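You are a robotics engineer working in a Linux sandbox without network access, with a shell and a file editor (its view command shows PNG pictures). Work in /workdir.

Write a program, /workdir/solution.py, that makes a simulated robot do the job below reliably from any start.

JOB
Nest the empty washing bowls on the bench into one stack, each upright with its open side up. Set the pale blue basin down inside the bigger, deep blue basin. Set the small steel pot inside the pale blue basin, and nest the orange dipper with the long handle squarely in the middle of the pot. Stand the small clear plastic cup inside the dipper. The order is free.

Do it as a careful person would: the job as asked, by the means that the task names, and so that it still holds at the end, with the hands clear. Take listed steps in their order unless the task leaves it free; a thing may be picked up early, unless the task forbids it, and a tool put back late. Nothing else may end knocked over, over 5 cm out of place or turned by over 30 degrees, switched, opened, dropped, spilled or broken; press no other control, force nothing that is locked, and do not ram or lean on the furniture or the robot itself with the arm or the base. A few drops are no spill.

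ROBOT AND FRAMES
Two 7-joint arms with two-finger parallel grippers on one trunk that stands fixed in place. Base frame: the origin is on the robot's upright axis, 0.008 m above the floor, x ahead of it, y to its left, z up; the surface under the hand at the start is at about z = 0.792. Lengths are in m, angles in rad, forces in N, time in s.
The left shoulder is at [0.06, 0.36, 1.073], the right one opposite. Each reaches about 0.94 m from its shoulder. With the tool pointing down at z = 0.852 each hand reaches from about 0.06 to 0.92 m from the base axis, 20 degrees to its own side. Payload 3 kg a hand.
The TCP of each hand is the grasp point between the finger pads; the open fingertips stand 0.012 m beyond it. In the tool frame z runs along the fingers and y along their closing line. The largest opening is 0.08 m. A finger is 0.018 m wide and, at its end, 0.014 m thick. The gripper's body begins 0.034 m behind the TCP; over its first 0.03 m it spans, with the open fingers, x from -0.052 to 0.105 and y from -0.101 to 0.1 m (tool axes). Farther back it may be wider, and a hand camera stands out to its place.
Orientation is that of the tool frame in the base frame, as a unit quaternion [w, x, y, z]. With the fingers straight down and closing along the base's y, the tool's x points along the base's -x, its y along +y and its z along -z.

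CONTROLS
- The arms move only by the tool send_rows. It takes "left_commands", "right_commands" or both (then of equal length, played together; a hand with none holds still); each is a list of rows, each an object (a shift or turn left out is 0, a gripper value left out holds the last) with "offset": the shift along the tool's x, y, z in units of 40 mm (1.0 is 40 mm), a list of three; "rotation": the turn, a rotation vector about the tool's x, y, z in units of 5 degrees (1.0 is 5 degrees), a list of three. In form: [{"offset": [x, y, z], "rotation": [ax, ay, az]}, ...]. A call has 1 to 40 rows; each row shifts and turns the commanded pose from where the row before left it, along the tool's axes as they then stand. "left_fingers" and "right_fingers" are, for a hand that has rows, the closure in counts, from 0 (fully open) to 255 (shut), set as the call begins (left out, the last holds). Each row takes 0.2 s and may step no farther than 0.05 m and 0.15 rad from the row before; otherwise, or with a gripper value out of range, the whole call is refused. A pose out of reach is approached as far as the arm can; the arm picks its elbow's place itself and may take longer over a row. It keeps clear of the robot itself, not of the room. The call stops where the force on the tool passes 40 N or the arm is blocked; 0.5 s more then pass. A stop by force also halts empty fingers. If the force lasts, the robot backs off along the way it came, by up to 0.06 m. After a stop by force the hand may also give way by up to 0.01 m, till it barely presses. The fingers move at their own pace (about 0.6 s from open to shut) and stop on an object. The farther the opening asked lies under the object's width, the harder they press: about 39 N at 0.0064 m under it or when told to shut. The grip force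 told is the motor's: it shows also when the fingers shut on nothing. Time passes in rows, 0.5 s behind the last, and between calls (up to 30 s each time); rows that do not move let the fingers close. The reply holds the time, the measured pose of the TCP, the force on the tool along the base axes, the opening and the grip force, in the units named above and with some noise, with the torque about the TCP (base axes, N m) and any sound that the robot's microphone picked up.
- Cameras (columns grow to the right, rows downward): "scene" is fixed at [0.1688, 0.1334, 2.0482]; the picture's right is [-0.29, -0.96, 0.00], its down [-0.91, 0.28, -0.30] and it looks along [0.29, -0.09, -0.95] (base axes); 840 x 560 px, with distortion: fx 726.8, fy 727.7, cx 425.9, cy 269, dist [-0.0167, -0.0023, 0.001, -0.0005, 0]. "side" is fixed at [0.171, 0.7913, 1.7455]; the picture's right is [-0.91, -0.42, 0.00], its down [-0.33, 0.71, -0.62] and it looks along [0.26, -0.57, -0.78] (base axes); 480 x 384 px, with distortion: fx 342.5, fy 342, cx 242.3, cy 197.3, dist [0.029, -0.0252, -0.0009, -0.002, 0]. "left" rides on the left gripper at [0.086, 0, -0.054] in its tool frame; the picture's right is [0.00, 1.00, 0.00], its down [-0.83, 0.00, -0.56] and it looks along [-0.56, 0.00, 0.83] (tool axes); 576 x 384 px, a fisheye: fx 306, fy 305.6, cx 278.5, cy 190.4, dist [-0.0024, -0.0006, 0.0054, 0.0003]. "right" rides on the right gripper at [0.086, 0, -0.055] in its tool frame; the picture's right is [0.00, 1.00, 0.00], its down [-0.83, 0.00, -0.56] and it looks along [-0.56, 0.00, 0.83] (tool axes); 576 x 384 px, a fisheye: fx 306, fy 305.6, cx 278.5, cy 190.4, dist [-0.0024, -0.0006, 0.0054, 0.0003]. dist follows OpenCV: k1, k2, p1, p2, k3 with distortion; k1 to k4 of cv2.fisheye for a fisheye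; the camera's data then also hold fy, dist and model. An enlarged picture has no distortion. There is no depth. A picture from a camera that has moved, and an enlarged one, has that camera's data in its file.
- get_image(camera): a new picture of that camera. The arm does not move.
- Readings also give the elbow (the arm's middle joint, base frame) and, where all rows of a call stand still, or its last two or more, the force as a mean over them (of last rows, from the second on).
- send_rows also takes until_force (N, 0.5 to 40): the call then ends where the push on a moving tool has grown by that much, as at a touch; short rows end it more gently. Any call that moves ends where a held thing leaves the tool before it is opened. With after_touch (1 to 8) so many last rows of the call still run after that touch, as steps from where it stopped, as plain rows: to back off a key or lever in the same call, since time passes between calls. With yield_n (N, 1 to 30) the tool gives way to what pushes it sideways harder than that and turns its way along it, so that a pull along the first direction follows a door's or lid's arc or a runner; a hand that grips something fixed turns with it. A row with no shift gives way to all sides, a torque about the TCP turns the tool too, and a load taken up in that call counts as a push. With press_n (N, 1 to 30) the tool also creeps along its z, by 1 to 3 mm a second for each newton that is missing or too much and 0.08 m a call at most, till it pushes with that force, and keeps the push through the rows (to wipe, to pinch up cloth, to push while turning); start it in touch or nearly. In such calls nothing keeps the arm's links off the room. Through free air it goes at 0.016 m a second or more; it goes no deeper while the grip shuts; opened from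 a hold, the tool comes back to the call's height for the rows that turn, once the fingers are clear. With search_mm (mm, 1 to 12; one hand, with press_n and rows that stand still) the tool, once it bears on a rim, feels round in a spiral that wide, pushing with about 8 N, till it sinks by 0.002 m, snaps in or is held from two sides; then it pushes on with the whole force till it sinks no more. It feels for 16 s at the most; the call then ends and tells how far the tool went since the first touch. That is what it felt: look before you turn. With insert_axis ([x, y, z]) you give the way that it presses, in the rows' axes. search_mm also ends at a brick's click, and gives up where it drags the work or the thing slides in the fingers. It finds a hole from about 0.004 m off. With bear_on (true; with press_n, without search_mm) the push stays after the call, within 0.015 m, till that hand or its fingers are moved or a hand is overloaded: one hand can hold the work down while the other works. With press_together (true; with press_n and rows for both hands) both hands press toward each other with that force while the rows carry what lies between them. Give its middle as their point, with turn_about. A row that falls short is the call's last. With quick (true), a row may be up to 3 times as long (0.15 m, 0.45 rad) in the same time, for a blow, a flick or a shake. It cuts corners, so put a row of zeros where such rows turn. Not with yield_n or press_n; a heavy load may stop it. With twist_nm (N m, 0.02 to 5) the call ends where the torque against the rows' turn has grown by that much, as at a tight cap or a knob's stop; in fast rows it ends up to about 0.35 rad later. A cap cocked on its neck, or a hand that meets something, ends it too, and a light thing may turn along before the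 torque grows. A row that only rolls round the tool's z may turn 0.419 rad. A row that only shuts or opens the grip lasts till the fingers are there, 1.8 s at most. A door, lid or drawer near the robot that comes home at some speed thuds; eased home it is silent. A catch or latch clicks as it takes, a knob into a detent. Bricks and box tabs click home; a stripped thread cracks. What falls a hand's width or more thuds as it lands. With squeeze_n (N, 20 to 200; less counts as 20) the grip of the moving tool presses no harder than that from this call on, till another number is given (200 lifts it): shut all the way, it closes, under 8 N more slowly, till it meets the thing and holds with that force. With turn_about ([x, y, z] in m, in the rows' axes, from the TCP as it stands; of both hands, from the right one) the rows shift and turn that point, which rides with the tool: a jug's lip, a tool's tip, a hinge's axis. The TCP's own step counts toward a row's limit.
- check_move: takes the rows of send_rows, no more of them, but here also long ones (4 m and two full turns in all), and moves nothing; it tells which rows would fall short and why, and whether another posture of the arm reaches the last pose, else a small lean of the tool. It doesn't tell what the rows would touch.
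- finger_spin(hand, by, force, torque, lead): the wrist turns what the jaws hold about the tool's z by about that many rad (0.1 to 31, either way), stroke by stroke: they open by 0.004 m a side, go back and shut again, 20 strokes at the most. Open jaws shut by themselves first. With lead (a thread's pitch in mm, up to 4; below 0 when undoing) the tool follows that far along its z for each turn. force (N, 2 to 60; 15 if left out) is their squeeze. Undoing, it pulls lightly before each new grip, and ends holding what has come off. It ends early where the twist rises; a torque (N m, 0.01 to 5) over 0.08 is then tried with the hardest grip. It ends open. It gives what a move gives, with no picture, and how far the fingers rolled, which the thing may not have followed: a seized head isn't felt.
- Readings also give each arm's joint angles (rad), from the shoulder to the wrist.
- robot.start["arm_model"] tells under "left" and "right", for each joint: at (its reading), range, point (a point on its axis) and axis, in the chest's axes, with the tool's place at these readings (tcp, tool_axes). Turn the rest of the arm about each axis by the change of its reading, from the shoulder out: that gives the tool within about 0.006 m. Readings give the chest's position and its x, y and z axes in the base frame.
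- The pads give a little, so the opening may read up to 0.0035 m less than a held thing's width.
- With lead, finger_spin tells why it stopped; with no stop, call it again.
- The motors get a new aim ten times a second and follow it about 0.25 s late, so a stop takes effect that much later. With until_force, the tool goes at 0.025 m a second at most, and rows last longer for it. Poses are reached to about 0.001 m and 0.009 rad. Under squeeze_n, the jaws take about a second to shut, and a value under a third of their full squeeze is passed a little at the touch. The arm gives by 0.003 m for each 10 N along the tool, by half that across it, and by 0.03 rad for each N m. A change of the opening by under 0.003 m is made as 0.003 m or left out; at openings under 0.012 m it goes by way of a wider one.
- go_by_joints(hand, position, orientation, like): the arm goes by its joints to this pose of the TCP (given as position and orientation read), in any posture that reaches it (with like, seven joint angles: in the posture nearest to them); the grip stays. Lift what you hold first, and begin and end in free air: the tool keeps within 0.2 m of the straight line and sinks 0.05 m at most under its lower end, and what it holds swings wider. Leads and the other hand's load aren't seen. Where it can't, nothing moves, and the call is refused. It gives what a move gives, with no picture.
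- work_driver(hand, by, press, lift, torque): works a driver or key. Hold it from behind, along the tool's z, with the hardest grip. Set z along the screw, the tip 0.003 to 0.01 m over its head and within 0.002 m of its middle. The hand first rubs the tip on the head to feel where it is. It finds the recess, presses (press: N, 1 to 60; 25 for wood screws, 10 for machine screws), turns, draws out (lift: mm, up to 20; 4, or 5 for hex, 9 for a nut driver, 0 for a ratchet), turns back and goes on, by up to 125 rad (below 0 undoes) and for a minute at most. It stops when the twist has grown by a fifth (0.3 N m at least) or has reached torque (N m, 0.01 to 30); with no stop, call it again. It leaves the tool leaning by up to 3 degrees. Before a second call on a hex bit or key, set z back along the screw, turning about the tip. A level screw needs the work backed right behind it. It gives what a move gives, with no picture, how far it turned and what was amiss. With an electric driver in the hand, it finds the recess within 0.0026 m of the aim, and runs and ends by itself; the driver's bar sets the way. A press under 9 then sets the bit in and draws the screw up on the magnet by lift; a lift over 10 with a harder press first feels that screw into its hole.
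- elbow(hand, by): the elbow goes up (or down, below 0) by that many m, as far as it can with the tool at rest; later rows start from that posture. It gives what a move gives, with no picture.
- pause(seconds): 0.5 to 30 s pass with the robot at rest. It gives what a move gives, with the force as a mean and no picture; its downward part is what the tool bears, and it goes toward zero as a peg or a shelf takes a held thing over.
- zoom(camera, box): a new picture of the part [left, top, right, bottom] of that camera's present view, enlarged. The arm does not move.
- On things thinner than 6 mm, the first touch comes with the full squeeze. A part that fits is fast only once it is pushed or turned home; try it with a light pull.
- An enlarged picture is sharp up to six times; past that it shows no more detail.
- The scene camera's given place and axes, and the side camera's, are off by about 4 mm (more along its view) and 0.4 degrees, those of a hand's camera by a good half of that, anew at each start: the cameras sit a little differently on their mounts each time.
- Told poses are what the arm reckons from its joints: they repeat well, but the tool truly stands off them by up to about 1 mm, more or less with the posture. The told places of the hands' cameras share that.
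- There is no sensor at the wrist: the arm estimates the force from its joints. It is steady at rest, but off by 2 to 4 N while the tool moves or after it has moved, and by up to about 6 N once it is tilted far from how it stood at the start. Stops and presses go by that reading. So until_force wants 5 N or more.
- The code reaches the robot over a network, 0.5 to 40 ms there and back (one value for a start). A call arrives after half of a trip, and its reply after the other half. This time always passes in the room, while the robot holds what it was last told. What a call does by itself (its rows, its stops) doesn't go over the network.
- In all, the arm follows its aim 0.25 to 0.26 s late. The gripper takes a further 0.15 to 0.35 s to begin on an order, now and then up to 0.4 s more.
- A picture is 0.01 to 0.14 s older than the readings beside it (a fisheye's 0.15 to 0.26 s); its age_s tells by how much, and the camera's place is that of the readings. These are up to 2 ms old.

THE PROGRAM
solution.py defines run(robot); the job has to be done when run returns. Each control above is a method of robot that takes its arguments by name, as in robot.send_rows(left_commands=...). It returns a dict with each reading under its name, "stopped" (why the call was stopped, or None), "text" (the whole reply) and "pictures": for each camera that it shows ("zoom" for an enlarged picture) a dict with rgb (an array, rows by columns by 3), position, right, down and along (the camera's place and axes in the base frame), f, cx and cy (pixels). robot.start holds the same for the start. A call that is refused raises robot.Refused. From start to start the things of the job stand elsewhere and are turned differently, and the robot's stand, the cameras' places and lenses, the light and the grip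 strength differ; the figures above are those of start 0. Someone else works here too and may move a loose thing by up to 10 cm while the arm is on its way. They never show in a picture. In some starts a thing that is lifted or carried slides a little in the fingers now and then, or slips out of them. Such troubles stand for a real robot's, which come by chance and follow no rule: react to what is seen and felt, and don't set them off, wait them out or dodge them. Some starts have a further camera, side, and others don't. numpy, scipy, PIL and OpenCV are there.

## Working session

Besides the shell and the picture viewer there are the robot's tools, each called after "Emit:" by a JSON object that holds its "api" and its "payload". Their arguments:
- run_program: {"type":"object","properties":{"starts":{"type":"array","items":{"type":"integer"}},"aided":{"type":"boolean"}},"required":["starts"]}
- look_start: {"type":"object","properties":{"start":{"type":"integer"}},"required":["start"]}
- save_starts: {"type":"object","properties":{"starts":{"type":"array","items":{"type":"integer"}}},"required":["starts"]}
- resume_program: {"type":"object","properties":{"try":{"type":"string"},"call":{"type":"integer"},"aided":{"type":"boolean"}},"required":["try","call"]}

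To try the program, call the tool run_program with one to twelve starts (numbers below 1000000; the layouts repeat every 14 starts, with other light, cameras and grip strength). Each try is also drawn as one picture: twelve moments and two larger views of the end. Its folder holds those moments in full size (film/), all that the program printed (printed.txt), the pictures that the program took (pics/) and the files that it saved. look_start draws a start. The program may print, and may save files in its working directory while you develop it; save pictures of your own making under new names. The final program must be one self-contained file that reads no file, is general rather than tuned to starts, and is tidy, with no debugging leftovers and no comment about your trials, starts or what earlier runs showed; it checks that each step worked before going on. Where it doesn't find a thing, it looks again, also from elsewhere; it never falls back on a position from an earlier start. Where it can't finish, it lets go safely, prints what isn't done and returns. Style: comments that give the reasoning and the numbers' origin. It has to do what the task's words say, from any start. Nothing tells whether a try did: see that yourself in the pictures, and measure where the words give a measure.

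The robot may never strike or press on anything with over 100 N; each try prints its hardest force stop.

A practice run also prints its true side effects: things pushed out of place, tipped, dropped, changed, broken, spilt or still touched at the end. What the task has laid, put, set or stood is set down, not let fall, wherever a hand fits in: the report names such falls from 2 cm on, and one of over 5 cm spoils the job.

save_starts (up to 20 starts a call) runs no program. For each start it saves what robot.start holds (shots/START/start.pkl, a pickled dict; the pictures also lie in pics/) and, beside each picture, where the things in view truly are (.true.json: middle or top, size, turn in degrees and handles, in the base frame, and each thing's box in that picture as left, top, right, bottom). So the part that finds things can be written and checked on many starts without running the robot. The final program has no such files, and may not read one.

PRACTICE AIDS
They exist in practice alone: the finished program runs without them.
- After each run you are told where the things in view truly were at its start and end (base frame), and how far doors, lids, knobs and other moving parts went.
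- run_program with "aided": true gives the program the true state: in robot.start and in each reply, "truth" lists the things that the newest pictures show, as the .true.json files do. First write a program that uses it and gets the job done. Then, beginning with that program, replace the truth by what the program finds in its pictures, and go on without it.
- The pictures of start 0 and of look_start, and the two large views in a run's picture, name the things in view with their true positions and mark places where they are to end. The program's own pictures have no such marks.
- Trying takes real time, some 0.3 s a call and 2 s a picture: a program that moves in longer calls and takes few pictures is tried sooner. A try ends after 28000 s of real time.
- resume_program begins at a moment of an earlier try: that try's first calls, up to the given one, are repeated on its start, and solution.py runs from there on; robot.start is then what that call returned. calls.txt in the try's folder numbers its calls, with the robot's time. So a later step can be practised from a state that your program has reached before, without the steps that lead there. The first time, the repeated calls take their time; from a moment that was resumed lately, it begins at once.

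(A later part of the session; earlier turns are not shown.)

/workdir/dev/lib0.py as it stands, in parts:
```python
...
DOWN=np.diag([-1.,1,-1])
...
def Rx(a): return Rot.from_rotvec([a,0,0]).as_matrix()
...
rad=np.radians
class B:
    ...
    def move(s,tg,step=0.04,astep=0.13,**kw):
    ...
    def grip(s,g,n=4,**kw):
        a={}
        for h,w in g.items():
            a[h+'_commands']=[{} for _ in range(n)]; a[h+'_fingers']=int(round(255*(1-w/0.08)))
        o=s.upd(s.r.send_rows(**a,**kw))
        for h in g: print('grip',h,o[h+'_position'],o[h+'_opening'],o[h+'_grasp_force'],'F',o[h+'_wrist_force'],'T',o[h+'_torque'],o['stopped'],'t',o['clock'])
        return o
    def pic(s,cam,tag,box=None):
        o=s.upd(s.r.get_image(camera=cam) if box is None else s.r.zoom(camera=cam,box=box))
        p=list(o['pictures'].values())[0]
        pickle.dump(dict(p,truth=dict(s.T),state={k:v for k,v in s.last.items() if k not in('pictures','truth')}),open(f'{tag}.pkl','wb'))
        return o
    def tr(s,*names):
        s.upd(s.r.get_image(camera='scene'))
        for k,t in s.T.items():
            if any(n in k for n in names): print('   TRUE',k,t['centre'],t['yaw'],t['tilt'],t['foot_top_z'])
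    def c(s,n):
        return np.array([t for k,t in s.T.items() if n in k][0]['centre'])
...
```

```bash
cd /workdir; ls runs/002_start0 runs/002_start0/*/; head -c 7000 runs/002_start0/printed.txt | tail -c 5500; head -20 runs/002_start0/calls.txt
cat > dev/mont.py <<'EOF'
import sys,pickle,numpy as np,cv2,os
def load(f):
    if f.endswith('.pkl'): return pickle.load(open(f,'rb'))['rgb'][...,::-1].copy()
    return cv2.imread(f)
def mont(ims,cols,out,W=576,H=384,names=None):
    T=[]
    for i,im in enumerate(ims):
        s=min(W/im.shape[1],H/im.shape[0]); im=cv2.resize(im,None,fx=s,fy=s,interpolation=cv2.INTER_AREA if s<1 else cv2.INTER_CUBIC)[:H,:W]
        t=np.zeros((H,W,3),np.uint8); t[:im.shape[0],:im.shape[1]]=im
        if names: cv2.putText(t,names[i],(4,16),0,0.5,(0,0,255),1,cv2.LINE_AA)
        T.append(t)
    while len(T)%cols: T.append(np.zeros((H,W,3),np.uint8))
    cv2.imwrite(out,np.vstack([np.hstack(T[i:i+cols]) for i in range(0,len(T),cols)]))
if __name__=='__main__':
    cols=int(sys.argv[1]); W=int(sys.argv[2]); fs=sys.argv[3:]
    mont([load(f) for f in fs],cols,'/workdir/pics/v.png',W,W*2//3,[os.path.basename(f) for f in fs])
EOF
python dev/mont.py 3 576 $(find runs/002_start0 -name '*.pkl' | sort)
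```

```text
runs/002_start0:
big_rim.pkl
big_top.pkl
calls.txt
cup_56.pkl
cup_hover.pkl
cup_top.pkl
cup_topz.pkl
dip_45.pkl
dip_top.pkl
film
film.png
pale_15.pkl
pale_15z.pkl
pale_56.pkl
pale_top.pkl
pics
pot_50.pkl
pot_top.pkl
printed.txt
s0.pkl
s1.pkl
solution.py

runs/002_start0/film/:
00_0s.png
01_3s.png
02_9s.png
03_9s.png
04_14s.png
05_20s.png
06_26s.png
07_34s.png
08_40s.png
09_40s.png
10_46s.png
11_46s.png

runs/002_start0/pics/:
000_left.json
000_left.png
000_right.json
000_right.png
000_scene.json
000_scene.png
000_side.json
000_side.png
002_scene.json
002_scene.png
003_zoom.json
003_zoom.png
005_left.json
005_left.png
006_zoom.json
006_zoom.png
008_left.json
008_left.png
011_left.json
011_left.png
015_left.json
015_left.png
017_left.json
017_left.png
021_right.json
021_right.png
024_right.json
024_right.png
027_right.json
027_right.png
030_right.json
030_right.png
032_right.json
032_right.png
035_right.json
035_right.png
037_right.json
037_right.png
038_zoom.json
038_zoom.png
ue basin', 'centre': [0.619, -0.2, 0.857], 'size': [0.371, 0.371, 0.131], 'yaw': -88.0, 'tilt': 0, 'foot_top_z': [0.792, 0.923]}, {'name': 'big blue basin', 'centre': [0.57, 0.268, 0.881], 'size': [0.505, 0.505, 0.178], 'yaw': -88.0, 'tilt': 0, 'foot_top_z': [0.792, 0.97]}, {'name': 'steel pot', 'centre': [0.393, -0.059, 0.818], 'size': [0.138, 0.135, 0.052], 'yaw': -88.0, 'tilt': 0, 'foot_top_z': [0.792, 0.844]}, {'name': 'orange water dipper', 'centre': [0.404, -0.342, 0.838], 'size': [0.235, 0.125, 0.092], 'yaw': -88.0, 'tilt': 0, 'foot_top_z': [0.792, 0.884]}, {'name': 'clear dosing cup', 'centre': [0.375, 0.569, 0.827], 'size': [0.062, 0.06, 0.07], 'yaw': 25.0, 'tilt': 0, 'foot_top_z': [0.792, 0.862]}, {'name': 'green spout cap', 'centre': [0.846, -0.321, 1.023], 'size': [0.021, 0.021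, 0.012], 'yaw': -98.0, 'tilt': 0, 'foot_top_z': [1.017, 1.029]}, {'name': 'washing-up liquid', 'centre': [0.846, -0.321, 0.904], 'size': [0.078, 0.05, 0.225], 'yaw': -98.0, 'tilt': 0, 'foot_top_z': [0.792, 1.017]}, {'name': 'spray bottle trigger', 'centre': [0.946, -0.133, 1.017], 'handles': [[0.943, -0.127, 1.012]], 'moves': 'turns', 'axis': [-0.93, -0.38, 0.0], 'pivot': [0.947, -0.137, 1.04], 'now': -0.0, 'shut_open': [0.0, 20.0]}]
mv left [0.2998 0.5996 1.1999] err [-0.2 -0.4 -0.1] 0.26 F [0.4, -0.2, 0.5] T [0.13, -0.21, 0.0] op 0.08 0.0 None t 3.4
mv right [ 0.3    -0.6     1.2004] err [0.  0.  0.4] 0.28 F [1.1, 1.0, 0.9] T [-0.05, 0.06, 0.03] op 0.08 0.1 None t 3.4
dict_keys(['stopped', 'text', 'clock', 'left_position', 'left_orientation', 'left_wrist_force', 'left_torque', 'left_opening', 'left_grasp_force', 'left_joint angles', 'left_elbow', 'right_position', 'right_orientation', 'right_wrist_force', 'right_torque', 'right_opening', 'right_grasp_force', 'right_joint angles', 'right_elbow', "left joints allow a turn about the tool's z of", "right joints allow a turn about the tool's z of", 'chest position', 'chest axes', 'truth', 'pictures']) clock: 3.4
left_position: [0.2998, 0.5996, 1.1999]
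left_orientation: [0.0, 0.001, 1.0, -0.002]
left_wrist_force: [0.4, -0.2, 0.5]
left_torque: [0.13, -0.21, 0.0]
left_opening: 0.08
left_grasp_force: 0.0
left_joint angles: [0.073, -0.885, -0.572, 2.354, -0.429, 1.585, -0.323]
left_elbow: [-0.1371, 0.419, 1.327]
right_position: [0.3, -0.6, 1.2004]
right_orientation: [0.002, -0.001, 1.0, 0.001]
right_wrist_force: [1.1, 1.0, 0.9]
right_torque: [-0.05, 0.06, 0.03]
right_opening: 0.08
right_grasp_force: 0.1
right_joint angles: [-0.237, -0.77, -0.386, 2.37, -0.262, 1.503, -0.504]
right_elbow: [-0.1081, -0.3508, 1.3531]
left joints allow a turn about the tool's z of: [4.014, -4.014]
right joints allow a turn about the tool's z of: [4.014, -4.014]
chest position: [0.0001, -0.0001, 1.0729]
chest axes: [[1.0, 0.0, -0.0001], [0.0, 1.0, 0.0001], [0.0001, -0.0001, 1.0]] dict_keys([])
dict_keys(['stopped', 'text', 'taken', 'truth', 'pictures']) taken
1.76 times; it has an f, cx and cy of its own {'position': array([0.1688, 0.1334, 2.0482]), 'right': array([-0.2947, -0.9556,  0.    ]), 'down': array([-0.9105,  0.2808, -0.3035]), 'along': array([ 0.29  , -0.0894, -0.9528]), 'f': 1276.8, 'cx': 147.5, 'cy': 369.0, 'age_s': 0.108, 'rgb': (564, 840, 3)}
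mv left [0.4152 0.5704 1.035 ] err [-0.4  1.4  1.2] 0.23 F [0.0, 1.0, -0.1] T [-0.06, -0.09, 0.3] op 0.08 0.1 None t 5.9
3.47 times; it has an f, cx and cy of its own {'position': array([0.3753, 0.5712, 1.129 ]), 'right': array([-0.0039,  1.    ,  0.002 ]), 'down': array([ 1.    ,  0.0039, -0.0015]), 'along': array([-0.0015,  0.002 , -1.    ]), 'f': 1062.0, 'cx': 282.1, 'cy': 289.2, 'age_s': 0.172, 'rgb': (576, 576, 3)}
mv left [0.3383 0.5693 0.9547] err [ 0.6  0.3 -0.2] 0.24 F [-0.6, 0.5, 1.1] T [0.0, -0.14, 0.06] op 0.08 0.0 None t 7.5
mv left [0.3755 0.5678 0.919 ] err [ 0.5 -1.2 -1. ] 0.16 F [-2.9, 1.5, 0.8] T [-0.1, -0.4, 0.13] op 0.08 0.0 None t 9.2
mv left [0.3748 0.5706 1.2001] err [-0.2  1.6  0.1] 0.16 F [-0.5, -0.8, -1.1] T [0.11, -0.16, 0.04] op 0.08 0.1 None t 12.2
mv left [0.5521 0.2667 1.2097] err [-1.1 -1.3 -0.2] 0.36 F [-0.3, 0.4, -2.3] T [0.03, 0.03, 0.07] op 0.08 0.0 None t 14.5
mv left [0.5445 0.0233 1.0786] err [0.6 0.3 1.3] 0.41 F [-0.3, 0.7, -0.7] T [-0.11, 0.05, -0.08] op 0.08 0.0 None t 16.4
mv left [0.3018 0.6013 1.2007] err [1.8 1.3 0.7] 0.23 F [0.6, 1.2, -0.7] T [-0.13, -0.08, -0.06] op 0.08 0.1 None t 20.4
mv right [ 0.4432 -0.3432  1.0642] err [-1.4 -1.2 -0.6] 0.31 F [0.3, 0.9, 1.3] T [-0.17, -0.01, 0.0] op 0.08 0.0 None t 23.5
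mv right [ 0.3251 -0.3411  1.0016] err [17.4  0.9  9.8] 5.69 F [0.8, 1.3, 0.1] T [-0.12, -0.04, 0.11] op 0.08 0.1 None t 26.4
mv right [ 0.4451 -0.3419  1.0652] err [0.5 0.1 0.4] 0.18 F [0.0, 1.4, 1.5] T [-0.05, -0.16, 0.12] op 0.08 0.1 None t 28.2
mv right [ 0.4331 -0.0601  1.046 ] err [-0.5 -1.1  1.2] 0.4 F [-0.6, 1.4, 0.9] T [-0.14, -0.13, 0.08] op 0.08 0.0 None t 31.1
mv right [ 0.3048 -0.0578  0.9866] err [ 0.8  1.2 -0.6] 0.11 F [0.5, 0.4, 1.1] T [0.02, -0.1, 0.05] op 0.08 0.0 None t 33.6
mv right [ 0.6067 -0.1996  1.148 ] err [-2.5  0.4  1.5] 0.36 F [0.1, 0.6, 0.6] T [-0.05, 0.0, 0.01] op 0.08 0.0 None t 36.9
mv right [ 0.6195 -0.366   1.1754] err [ 0.5 -0.1 -0.1] 0.29 F [1.3, 1.7, 0.2] T [-0.06, -0.02, 0.05] op 0.08 0.1 None t 40.3
mv right [ 0.6196 -0.5352  0.9883] err [ 0.6 -1.1 -0.2] 0.13 F [-0.6, 1.8, 0.2] T [0.0, -0.29, -0.02] op 0.08 0.0 None t 43.1
mv right [ 0.6187 -0.3666  1.1748] err [-0.3 -0.7 -0.7] 0.18 F [0.4, 1.4, 0.6] T [-0.26, -0.12, -0.03] op 0.08 0.1 None t 45.8
1 3.4 s send_rows
2 3.4 s get_image
3 3.4 s zoom
4 5.9 s send_rows
5 5.9 s get_image
6 6.0 s zoom
7 7.5 s send_rows
8 7.5 s get_image
9 9.2 s send_rows
10 9.3 s get_image
11 12.2 s send_rows
12 14.5 s send_rows
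13 14.5 s get_image
14 16.4 s send_rows
15 16.5 s get_image
16 20.4 s send_rows
17 23.5 s send_rows
18 23.5 s get_image
19 26.4 s send_rows
20 26.4 s get_image
```

View /workdir/pics/v.png

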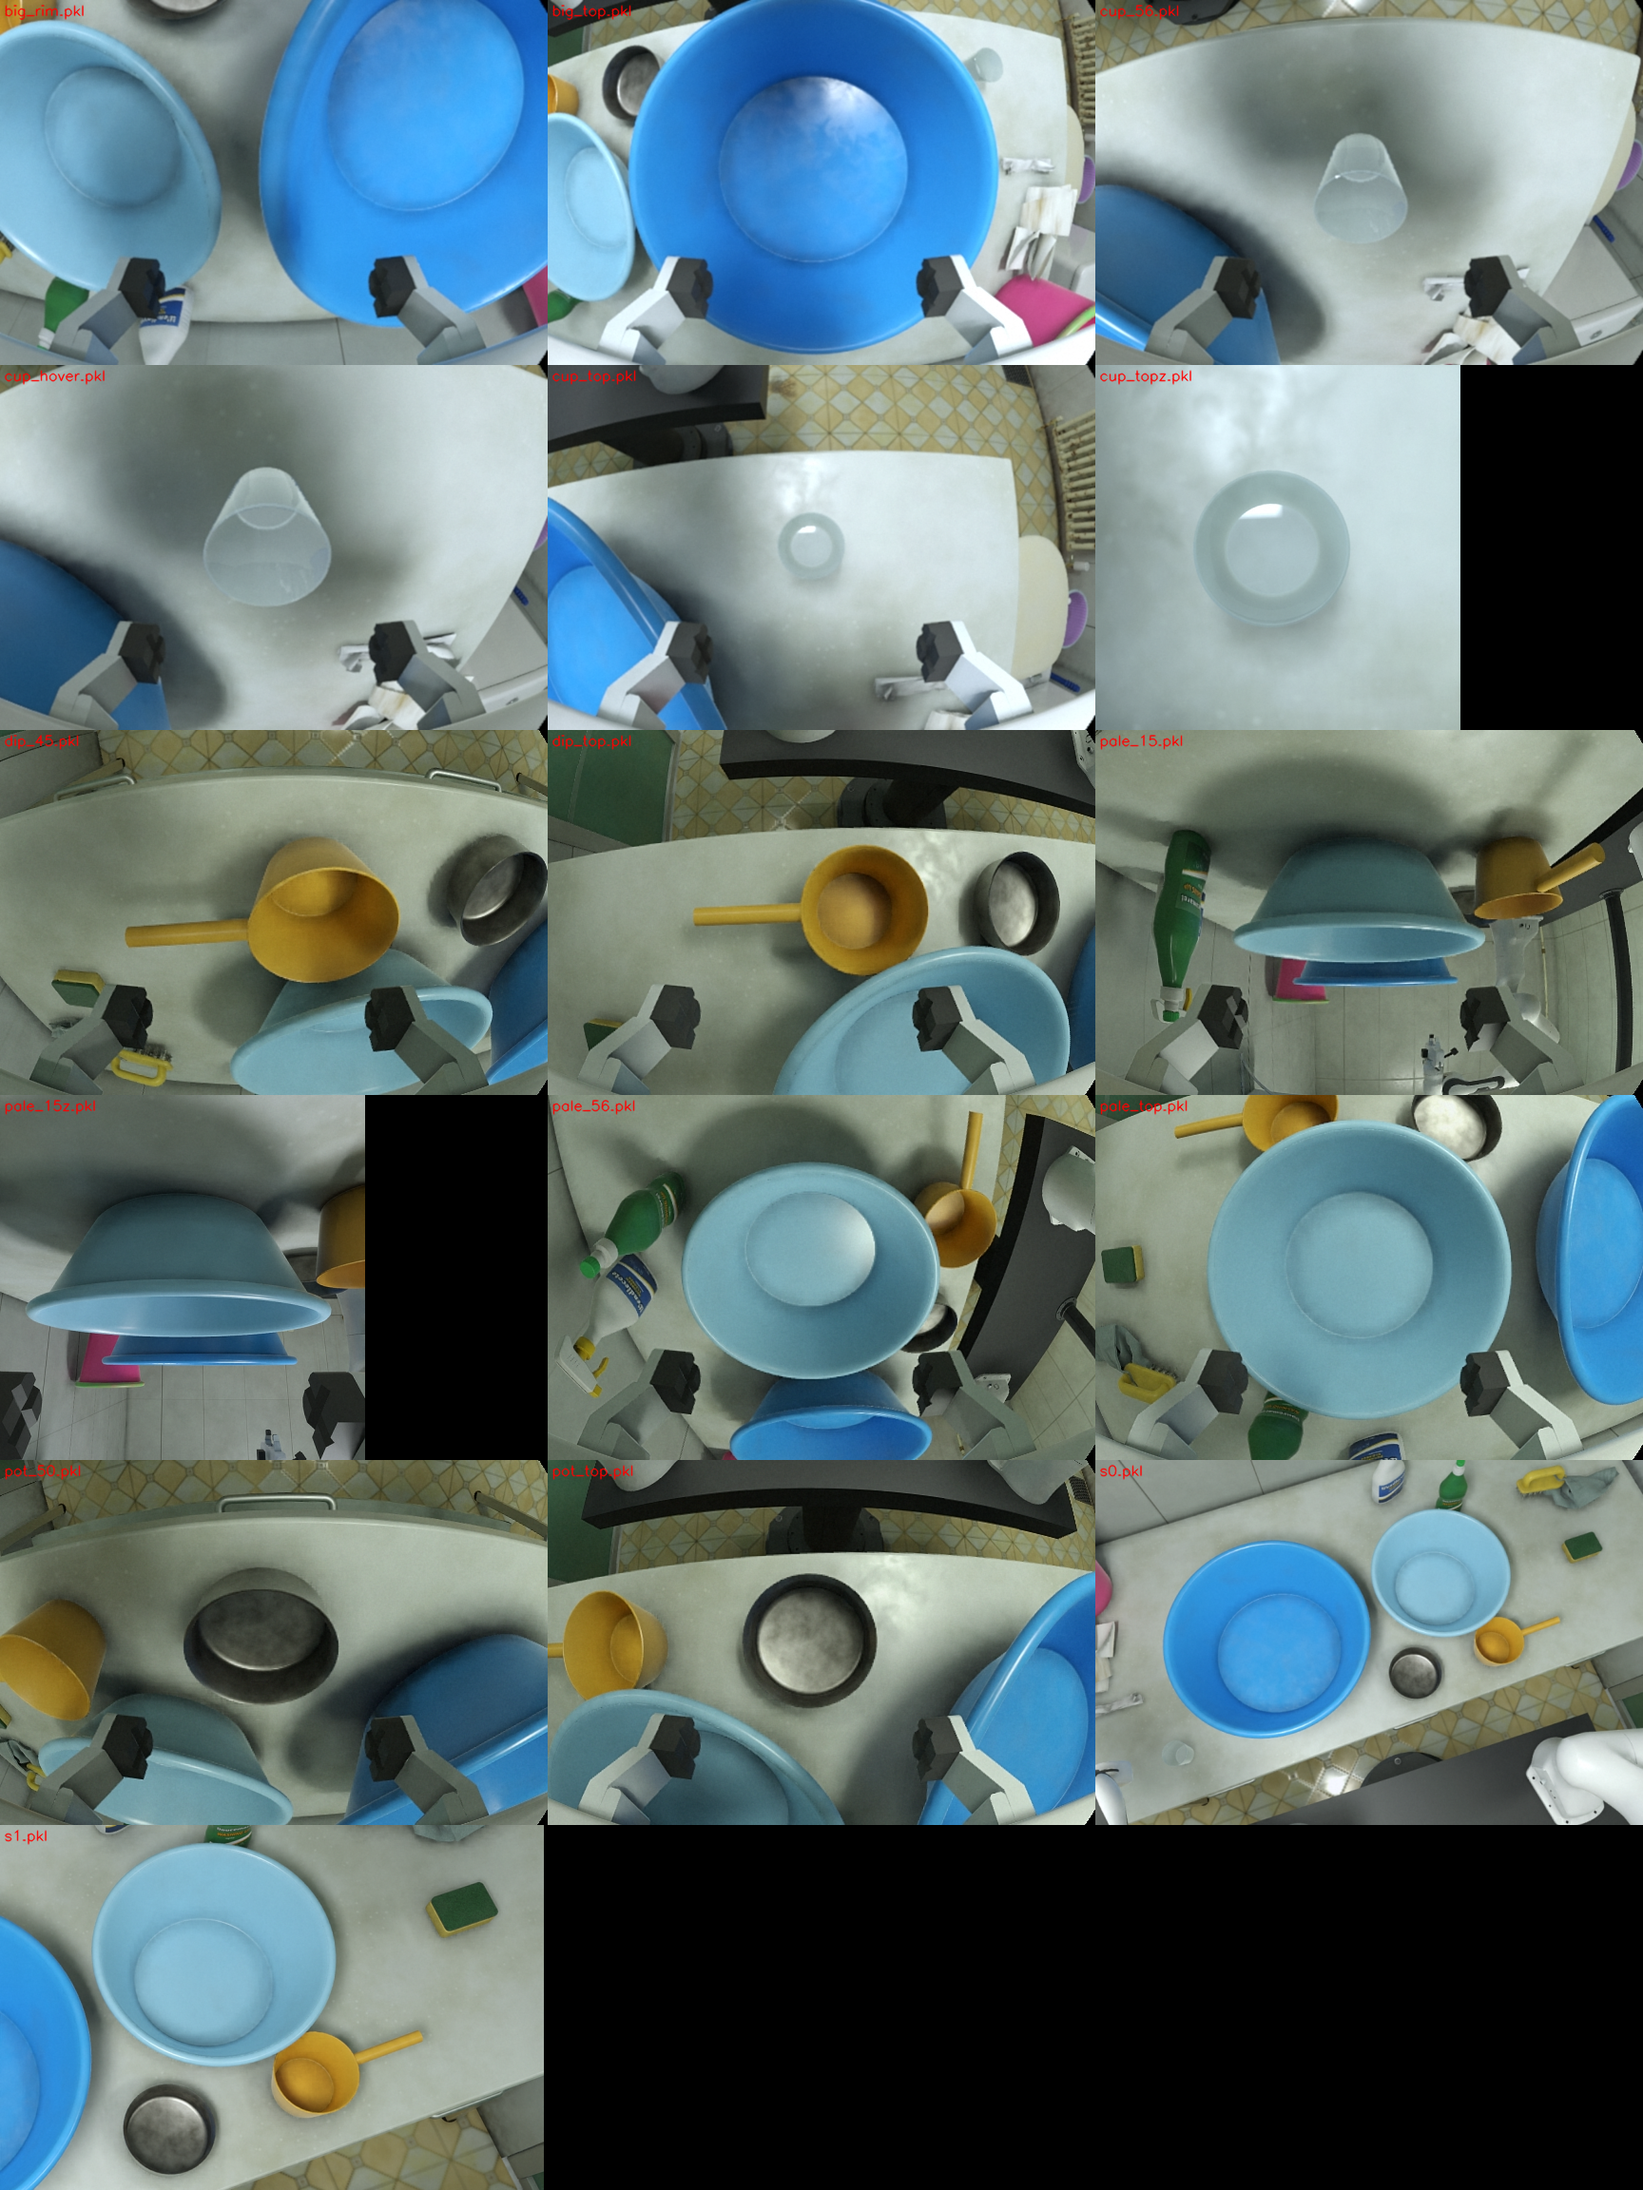

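```bash
cd /workdir; cat > dev/cam.py <<'EOF'
import numpy as np,cv2,pickle
def project(c,P):
    P=np.asarray(P,float); d=(P-c['position'])@np.array([c['right'],c['down'],c['along']]).T
    x,y,z=d[...,0],d[...,1],d[...,2]
    m=c.get('model')
    if m=='fisheye':
        r=np.hypot(x,y)+1e-12; t=np.arctan2(r,z); k=c['dist']
        td=t*(1+k[0]*t**2+k[1]*t**4+k[2]*t**6+k[3]*t**8); u,v=x/r*td,y/r*td
    else:
        u,v=x/z,y/z
        if m=='radial':
            k1,k2,p1,p2,k3=c['dist']; r2=u*u+v*v; g=1+k1*r2+k2*r2**2+k3*r2**3
            u,v=u*g+2*p1*u*v+p2*(r2+2*u*u),v*g+p1*(r2+2*v*v)+2*p2*u*v
    return np.stack([c['cx']+c['f']*u,c['cy']+c.get('fy',c['f'])*v],-1)
def circ(x,y,z,r,n=72):
    a=np.linspace(0,2*np.pi,n,endpoint=False); return np.stack([x+r*np.cos(a),y+r*np.sin(a),0*a+z],-1)
def draw(c,Ps,s=2,crop=None):
    im=cv2.resize(c['rgb'][...,::-1],None,fx=s,fy=s,interpolation=cv2.INTER_CUBIC)
    for P in Ps:
        for u in project(c,P):
            if np.all(np.abs(u)<5000): cv2.circle(im,tuple(np.round((u+.5)*s-.5).astype(int).tolist()),1,(0,0,255),-1)
    if crop: im=im[crop[1]*s:crop[3]*s,crop[0]*s:crop[2]*s]
    return im
EOF
cat > dev/t1.py <<'EOF'
from cam import *; from mont import mont
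L=lambda n: pickle.load(open(f'/workdir/runs/002_start0/{n}.pkl','rb'))
z=.792
pale=[circ(.619,-.2,z+.124,.1855),circ(.619,-.2,z+.007,.11),circ(.619,-.2,z+.115,.172),circ(.619,-.2,z+.03,.132)]
big=[circ(.57,.268,z+.17,.2525),circ(.57,.268,z+.007,.165)]
pot=[circ(.393,-.059,z+.052,.068),circ(.393,-.059,z+.004,.061)]
dip=[circ(.402,-.289,z+.092,.0605),circ(.402,-.289,z+.0,.048),circ(.402,-.289,z+.023,.043)]
a=np.radians(-88); 
for w in (-.009,.009): dip.append(np.array([[.402+t*np.cos(a)+w,-.289+t*np.sin(a),z+.072] for t in np.linspace(.06,.171,12)]))
cup=[circ(.375,.569,z+.07,.03),circ(.375,.569,z,.021)]
ims=[draw(L('pale_15z'),pale,2,(0,130,576,400)),draw(L('pale_top'),pale[:2],2),draw(L('big_top'),big,2),draw(L('pot_50'),pot,3,(140,90,420,280)),draw(L('dip_45'),dip,3,(120,90,440,290)),draw(L('dip_top'),dip,3,(140,100,420,280)),draw(L('pale_15'),dip,4,(370,90,560,220)),draw(L('cup_hover'),cup,3,(150,90,420,270))]
mont(ims,2,'/workdir/pics/v.png',780,480)
EOF
cd dev; python t1.py
```

```text
(no output)
```

View /workdir/pics/v.png

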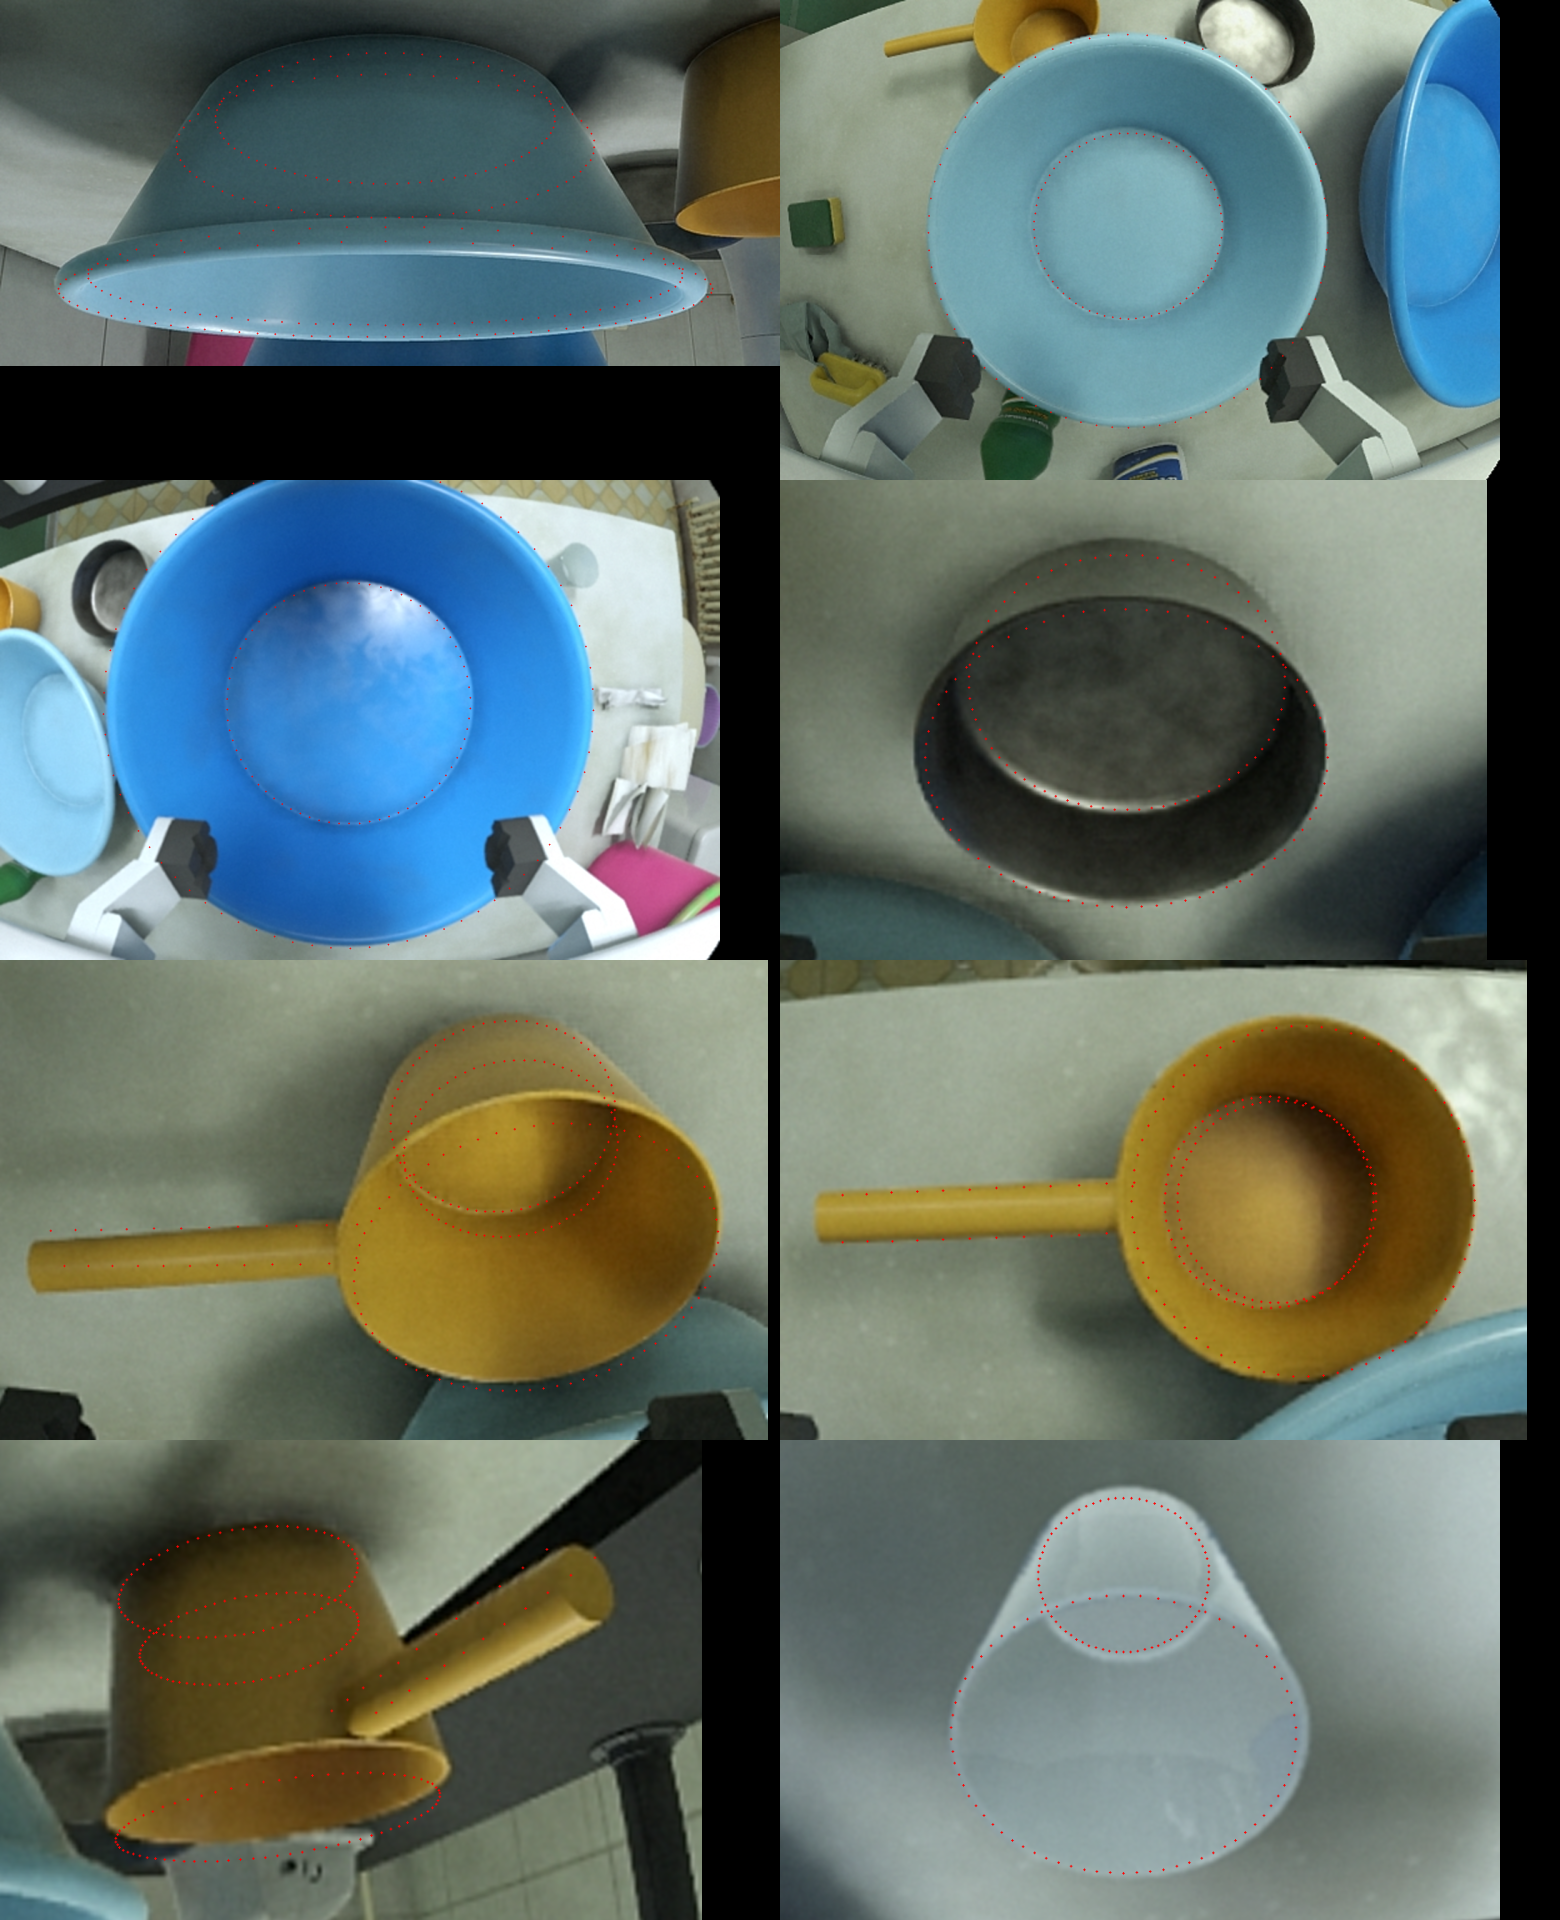

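```bash
cd /workdir; cat > dev/e2.py <<'EOF'
def run(robot):
    b=B(robot)
    b.move({'left':([0.3,0.6,1.2],DOWN)})
    z=.792
    for tilt,dep in [(25,0.012),(10,0.012),(0,0.0),(25,0.0),(15,0.02)]:
        print('== tilt',tilt,'depth',dep)
        c=b.c('pale'); R=Rx(rad(tilt))@DOWN
        g=np.array([c[0],c[1]-0.1775,z+.123])+R[:,2]*dep
        b.move({'right':(g-R[:,2]*0.05,R)},right_fingers=80)
        b.move({'right':(g,R)},step=0.02)
        b.grip({'right':0},n=6); b.tr('pale')
        b.move({'right':(g+[0,0,0.08],R)},step=0.015); b.tr('pale')
        b.grip({'right':0},n=6); b.tr('pale')
        b.pic('right',f'h{tilt}_{dep}')
        b.move({'right':(g,R)},step=0.015)
        b.grip({'right':0.055},n=4)
        b.move({'right':(g-R[:,2]*0.06,R)}); b.tr('pale')
EOF
cat dev/lib0.py dev/e2.py > solution.py
```

```text
(no output)
```

Emit:
{"api": "run_program", "payload": {"starts": [0], "aided": true}}

```text
start 0: the program ran to its end; ended at 70 s after 66 calls; force stops 0; side effects: none; picture: runs/003_start0/film.png
truly, at the start (base frame, m): pale blue basin middle [0.619, -0.2, 0.857], turned -88.0 degrees; big blue basin middle [0.57, 0.268, 0.881], turned -88.0 degrees; steel pot middle [0.393, -0.059, 0.818], turned -88.0 degrees; orange water dipper middle [0.404, -0.342, 0.838], turned -88.0 degrees; clear dosing cup middle [0.375, 0.569, 0.827], turned 25.0 degrees; green spout cap middle [0.846, -0.321, 1.023], turned -98.0 degrees; washing-up liquid middle [0.846, -0.321, 0.904], turned -98.0 degrees; spray bottle trigger middle [0.946, -0.133, 1.017], turned to -0.0 degrees (shut 0.0, open 20.0)
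truly, at the end (base frame, m): pale blue basin middle [0.596, -0.255, 0.857], turned -79.0 degrees; big blue basin middle [0.57, 0.268, 0.881], turned -88.0 degrees; steel pot middle [0.393, -0.059, 0.818], turned -88.0 degrees; orange water dipper middle [0.384, -0.355, 0.838], turned -91.0 degrees; clear dosing cup middle [0.375, 0.569, 0.827], turned 25.0 degrees; sponge middle [0.607, -0.651, 0.808]; washing-up liquid middle [0.846, -0.321, 0.904], turned -98.0 degrees; green spout cap middle [0.846, -0.321, 1.023], turned -98.0 degrees; scrubbing brush middle [0.836, -0.619, 0.842], turned -89.0 degrees; yellow bench drawer middle [0.51, -0.581, 0.66], slid to 0.0 (shut 0.0, open 0.33); square grey cloth middle [0.795, -0.732, 0.811], its own corners [[0.816, -0.662, 0.794], [0.737, -0.753, 0.813], [0.809, -0.881, 0.795], [0.728, -0.696, 0.812]], 34% lying open
truly, parts that move: spray bottle trigger turns from 0 (shut) to 20 (open) degrees: -0 at the start, -0 to -0 on the way, -0 at the end; yellow bench drawer slides from 0 (shut) to 330 (open) mm: 0 at the start, 0 to 0 on the way, 0 at the end; green bench drawer slides from 0 (shut) to 330 (open) mm: 0 at the start, 0 to 0 on the way, 0 at the end

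== tilt 25 depth 0.0
mv right [ 0.5964 -0.4357  0.9605] err [ 0.4 -0.1  0.2] 0.17 F [-0.1, 1.3, 0.4] T [-0.02, -0.16, 0.08] op 0.0545 0.0 None t 45.2
mv right [ 0.5959 -0.4142  0.9145] err [-0.1  0.3 -0.5] 0.04 F [0.3, 0.0, 0.9] T [-0.02, -0.26, 0.01] op 0.0545 0.1 None t 46.4
grip right [0.596, -0.4143, 0.9153] 0.0145 39.1 F [-0.2, 1.1, 3.7] T [-0.03, -0.33, 0.02] None t 48.7
   TRUE pale blue basin [0.597, -0.24, 0.859] -79.0 1 [0.79, 0.927]
mv right [ 0.5959 -0.4151  0.9951] err [-0.1 -0.6  0.1] 0.18 F [-0.2, 0.9, -0.6] T [-0.15, -0.24, 0.03] op 0.0145 39.0 None t 50.5
   TRUE pale blue basin [0.596, -0.268, 0.887] -78.0 18 [0.756, 1.017]
grip right [0.5958, -0.415, 0.995] 0.0145 39.0 F [-0.9, 0.8, -0.3] T [-0.09, -0.31, 0.03] None t 52.2
   TRUE pale blue basin [0.596, -0.268, 0.887] -78.0 18 [0.756, 1.017]
mv right [ 0.5958 -0.4148  0.9166] err [-0.2 -0.3  1.6] 0.21 F [-1.4, 2.2, 5.9] T [-0.12, -0.25, 0.06] op 0.0145 39.0 None t 54.0
grip right [0.5958, -0.4149, 0.9166] 0.0545 0.1 F [-0.3, 1.7, 1.2] T [-0.24, -0.25, 0.02] None t 56.2
mv right [ 0.5966 -0.4393  0.9675] err [ 0.6  0.6 -1.9] 0.29 F [0.3, 1.4, 1.0] T [0.12, -0.19, 0.09] op 0.0545 0.0 None t 57.1
   TRUE pale blue basin [0.596, -0.241, 0.857] -79.0 0 [0.792, 0.923]
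== tilt 15 depth 0.02
mv right [ 0.5956 -0.4263  0.945 ] err [-0.4 -0.   1. ] 0.29 F [-0.2, 0.8, 0.8] T [-0.08, -0.18, 0.1] op 0.0545 0.0 None t 58.1
mv right [ 0.5957 -0.4135  0.8953] err [-0.3 -0.2 -0.4] 0.34 F [0.4, 1.7, 0.3] T [-0.19, -0.24, 0.11] op 0.0545 0.1 None t 59.2
grip right [0.5962, -0.4132, 0.8983] 0.0052 39.0 F [1.0, 1.6, 6.9] T [0.69, -0.07, 0.21] None t 61.8
   TRUE pale blue basin [0.597, -0.255, 0.857] -79.0 0 [0.792, 0.923]
mv right [ 0.5958 -0.4119  0.972 ] err [-0.2  1.4 -3.7] 1.82 F [-0.2, 1.3, -2.2] T [-0.43, -0.29, -0.01] op 0.0029 39.3 None t 63.5
   TRUE pale blue basin [0.596, -0.265, 0.899] -78.0 12 [0.79, 1.009]
grip right [0.596, -0.4121, 0.9719] 0.0029 39.1 F [1.5, 1.6, -1.6] T [-0.38, -0.01, 0.06] None t 65.3
   TRUE pale blue basin [0.596, -0.264, 0.901] -78.0 11 [0.792, 1.009]
mv right [ 0.5968 -0.4126  0.8986] err [0.8 0.7 2.9] 1.94 F [0.8, 0.2, 5.8] T [0.87, 0.19, 0.15] op 0.0049 38.7 None t 67.1
grip right [0.5961, -0.4128, 0.8996] 0.0548 0.0 F [-0.4, 0.8, 0.9] T [-0.06, -0.25, 0.03] None t 69.3
mv right [ 0.5961 -0.4283  0.9498] err [ 0.1  0.6 -3.8] 0.26 F [0.3, 1.7, 0.1] T [-0.04, -0.2, 0.07] op 0.0548 0.0 None t 70.2
   TRUE pale blue basin [0.596, -0.255, 0.857] -79.0 0 [0.792, 0.923]
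```

```bash
cd /workdir; cat $(ls -d runs/* | tail -1)/printed.txt | cut -c1-150 | grep -v "op 0.05"
```

```text
mv left [0.3001 0.5997 1.1997] err [ 0.1 -0.3 -0.3] 0.26 F [0.2, -0.4, 0.3] T [0.14, -0.24, -0.01] op 0.08 0.0 None t 3.4
== tilt 25 depth 0.012
grip right [0.6192, -0.3721, 0.9042] 0.0038 39.3 F [1.5, 2.8, 3.4] T [0.23, 0.11, -0.03] None t 8.9
   TRUE pale blue basin [0.61, -0.21, 0.86] -84.0 2 [0.789, 0.931]
mv right [ 0.618  -0.3721  0.9834] err [-1.   0.3 -0.7] 0.57 F [-0.1, 1.2, -2.9] T [-0.53, -0.16, -0.05] op 0.0038 39.0 None t 10.7
   TRUE pale blue basin [0.606, -0.211, 0.934] -83.0 3 [0.856, 1.013]
grip right [0.618, -0.3719, 0.9832] 0.0038 38.7 F [-0.2, 0.9, -3.1] T [-0.49, -0.2, -0.01] None t 12.5
   TRUE pale blue basin [0.606, -0.211, 0.934] -83.0 3 [0.855, 1.013]
mv right [ 0.6189 -0.3723  0.9051] err [-0.1  0.1  1. ] 0.39 F [-1.1, 1.1, 0.0] T [-0.14, 0.02, 0.02] op 0.0038 39.3 None t 14.3
grip right [0.6189, -0.3726, 0.9046] 0.0548 0.0 F [-0.4, 1.2, 1.1] T [0.02, -0.22, 0.17] None t 16.4
   TRUE pale blue basin [0.607, -0.211, 0.857] -83.0 0 [0.792, 0.923]
== tilt 10 depth 0.012
grip right [0.6067, -0.3858, 0.9051] 0.0171 39.2 F [1.6, 2.5, 4.5] T [0.97, 0.03, -0.22] None t 22.5
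   TRUE pale blue basin [0.603, -0.22, 0.858] -81.0 0 [0.791, 0.925]
mv right [ 0.6064 -0.3843  0.9813] err [-0.6  2.1 -1.9] 2.84 F [0.3, 0.9, -2.1] T [-0.44, -0.3, 0.16] op 0.0029 39.2 None t 24.3
   TRUE pale blue basin [0.597, -0.245, 0.892] -78.0 18 [0.77, 1.015]
grip right [0.6067, -0.3846, 0.9817] 0.0029 39.3 F [0.3, 1.9, -1.9] T [-0.62, -0.2, -0.04] None t 26.1
   TRUE pale blue basin [0.597, -0.245, 0.894] -78.0 17 [0.773, 1.015]
mv right [ 0.6076 -0.3866  0.9064] err [ 0.6 -0.2  3.2] 2.98 F [0.5, -0.6, 5.6] T [1.27, -0.07, 0.22] op 0.0067 38.9 None t 27.9
grip right [0.6065, -0.386, 0.9028] 0.0545 0.0 F [0.8, 0.7, 1.4] T [-0.11, -0.24, 0.11] None t 29.6
   TRUE pale blue basin [0.601, -0.23, 0.857] -80.0 0 [0.792, 0.923]
== tilt 0 depth 0.0
grip right [0.6011, -0.4082, 0.9156] 0.0197 38.5 F [1.7, -0.3, 2.2] T [0.57, -0.03, -0.14] None t 34.8
   TRUE pale blue basin [0.599, -0.238, 0.857] -80.0 0 [0.792, 0.923]
mv right [ 0.6009 -0.406   0.9945] err [-0.1  1.5 -0.5] 0.83 F [0.4, 1.8, 0.2] T [-0.11, -0.14, 0.14] op 0.0154 39.1 None t 36.5
   TRUE pale blue basin [0.594, -0.259, 0.886] -78.0 17 [0.758, 1.013]
grip right [0.6008, -0.4062, 0.9943] 0.0154 39.2 F [-0.1, 1.4, 1.0] T [-0.04, -0.07, 0.19] None t 38.3
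   TRUE pale blue basin [0.594, -0.259, 0.886] -78.0 17 [0.758, 1.013]
mv right [ 0.602  -0.4085  0.92  ] err [ 1. -1.  5.] 0.43 F [0.1, -0.6, 11.7] T [0.13, 0.09, 0.14] op 0.0177 38.9 None t 40.1
grip right [0.6018, -0.4077, 0.9206] 0.0545 0.1 F [1.3, 0.4, 0.5] T [-0.01, 0.12, 0.08] None t 42.8
   TRUE pale blue basin [0.596, -0.237, 0.857] -79.0 0 [0.792, 0.923]
== tilt 25 depth 0.0
grip right [0.596, -0.4143, 0.9153] 0.0145 39.1 F [-0.2, 1.1, 3.7] T [-0.03, -0.33, 0.02] None t 48.7
   TRUE pale blue basin [0.597, -0.24, 0.859] -79.0 1 [0.79, 0.927]
mv right [ 0.5959 -0.4151  0.9951] err [-0.1 -0.6  0.1] 0.18 F [-0.2, 0.9, -0.6] T [-0.15, -0.24, 0.03] op 0.0145 39.0 None t 50.5
   TRUE pale blue basin [0.596, -0.268, 0.887] -78.0 18 [0.756, 1.017]
grip right [0.5958, -0.415, 0.995] 0.0145 39.0 F [-0.9, 0.8, -0.3] T [-0.09, -0.31, 0.03] None t 52.2
   TRUE pale blue basin [0.596, -0.268, 0.887] -78.0 18 [0.756, 1.017]
mv right [ 0.5958 -0.4148  0.9166] err [-0.2 -0.3  1.6] 0.21 F [-1.4, 2.2, 5.9] T [-0.12, -0.25, 0.06] op 0.0145 39.0 None t 54.0
grip right [0.5958, -0.4149, 0.9166] 0.0545 0.1 F [-0.3, 1.7, 1.2] T [-0.24, -0.25, 0.02] None t 56.2
   TRUE pale blue basin [0.596, -0.241, 0.857] -79.0 0 [0.792, 0.923]
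== tilt 15 depth 0.02
grip right [0.5962, -0.4132, 0.8983] 0.0052 39.0 F [1.0, 1.6, 6.9] T [0.69, -0.07, 0.21] None t 61.8
   TRUE pale blue basin [0.597, -0.255, 0.857] -79.0 0 [0.792, 0.923]
mv right [ 0.5958 -0.4119  0.972 ] err [-0.2  1.4 -3.7] 1.82 F [-0.2, 1.3, -2.2] T [-0.43, -0.29, -0.01] op 0.0029 39.3 None t 63.5
   TRUE pale blue basin [0.596, -0.265, 0.899] -78.0 12 [0.79, 1.009]
grip right [0.596, -0.4121, 0.9719] 0.0029 39.1 F [1.5, 1.6, -1.6] T [-0.38, -0.01, 0.06] None t 65.3
   TRUE pale blue basin [0.596, -0.264, 0.901] -78.0 11 [0.792, 1.009]
mv right [ 0.5968 -0.4126  0.8986] err [0.8 0.7 2.9] 1.94 F [0.8, 0.2, 5.8] T [0.87, 0.19, 0.15] op 0.0049 38.7 None t 67.1
grip right [0.5961, -0.4128, 0.8996] 0.0548 0.0 F [-0.4, 0.8, 0.9] T [-0.06, -0.25, 0.03] None t 69.3
   TRUE pale blue basin [0.596, -0.255, 0.857] -79.0 0 [0.792, 0.923]
```

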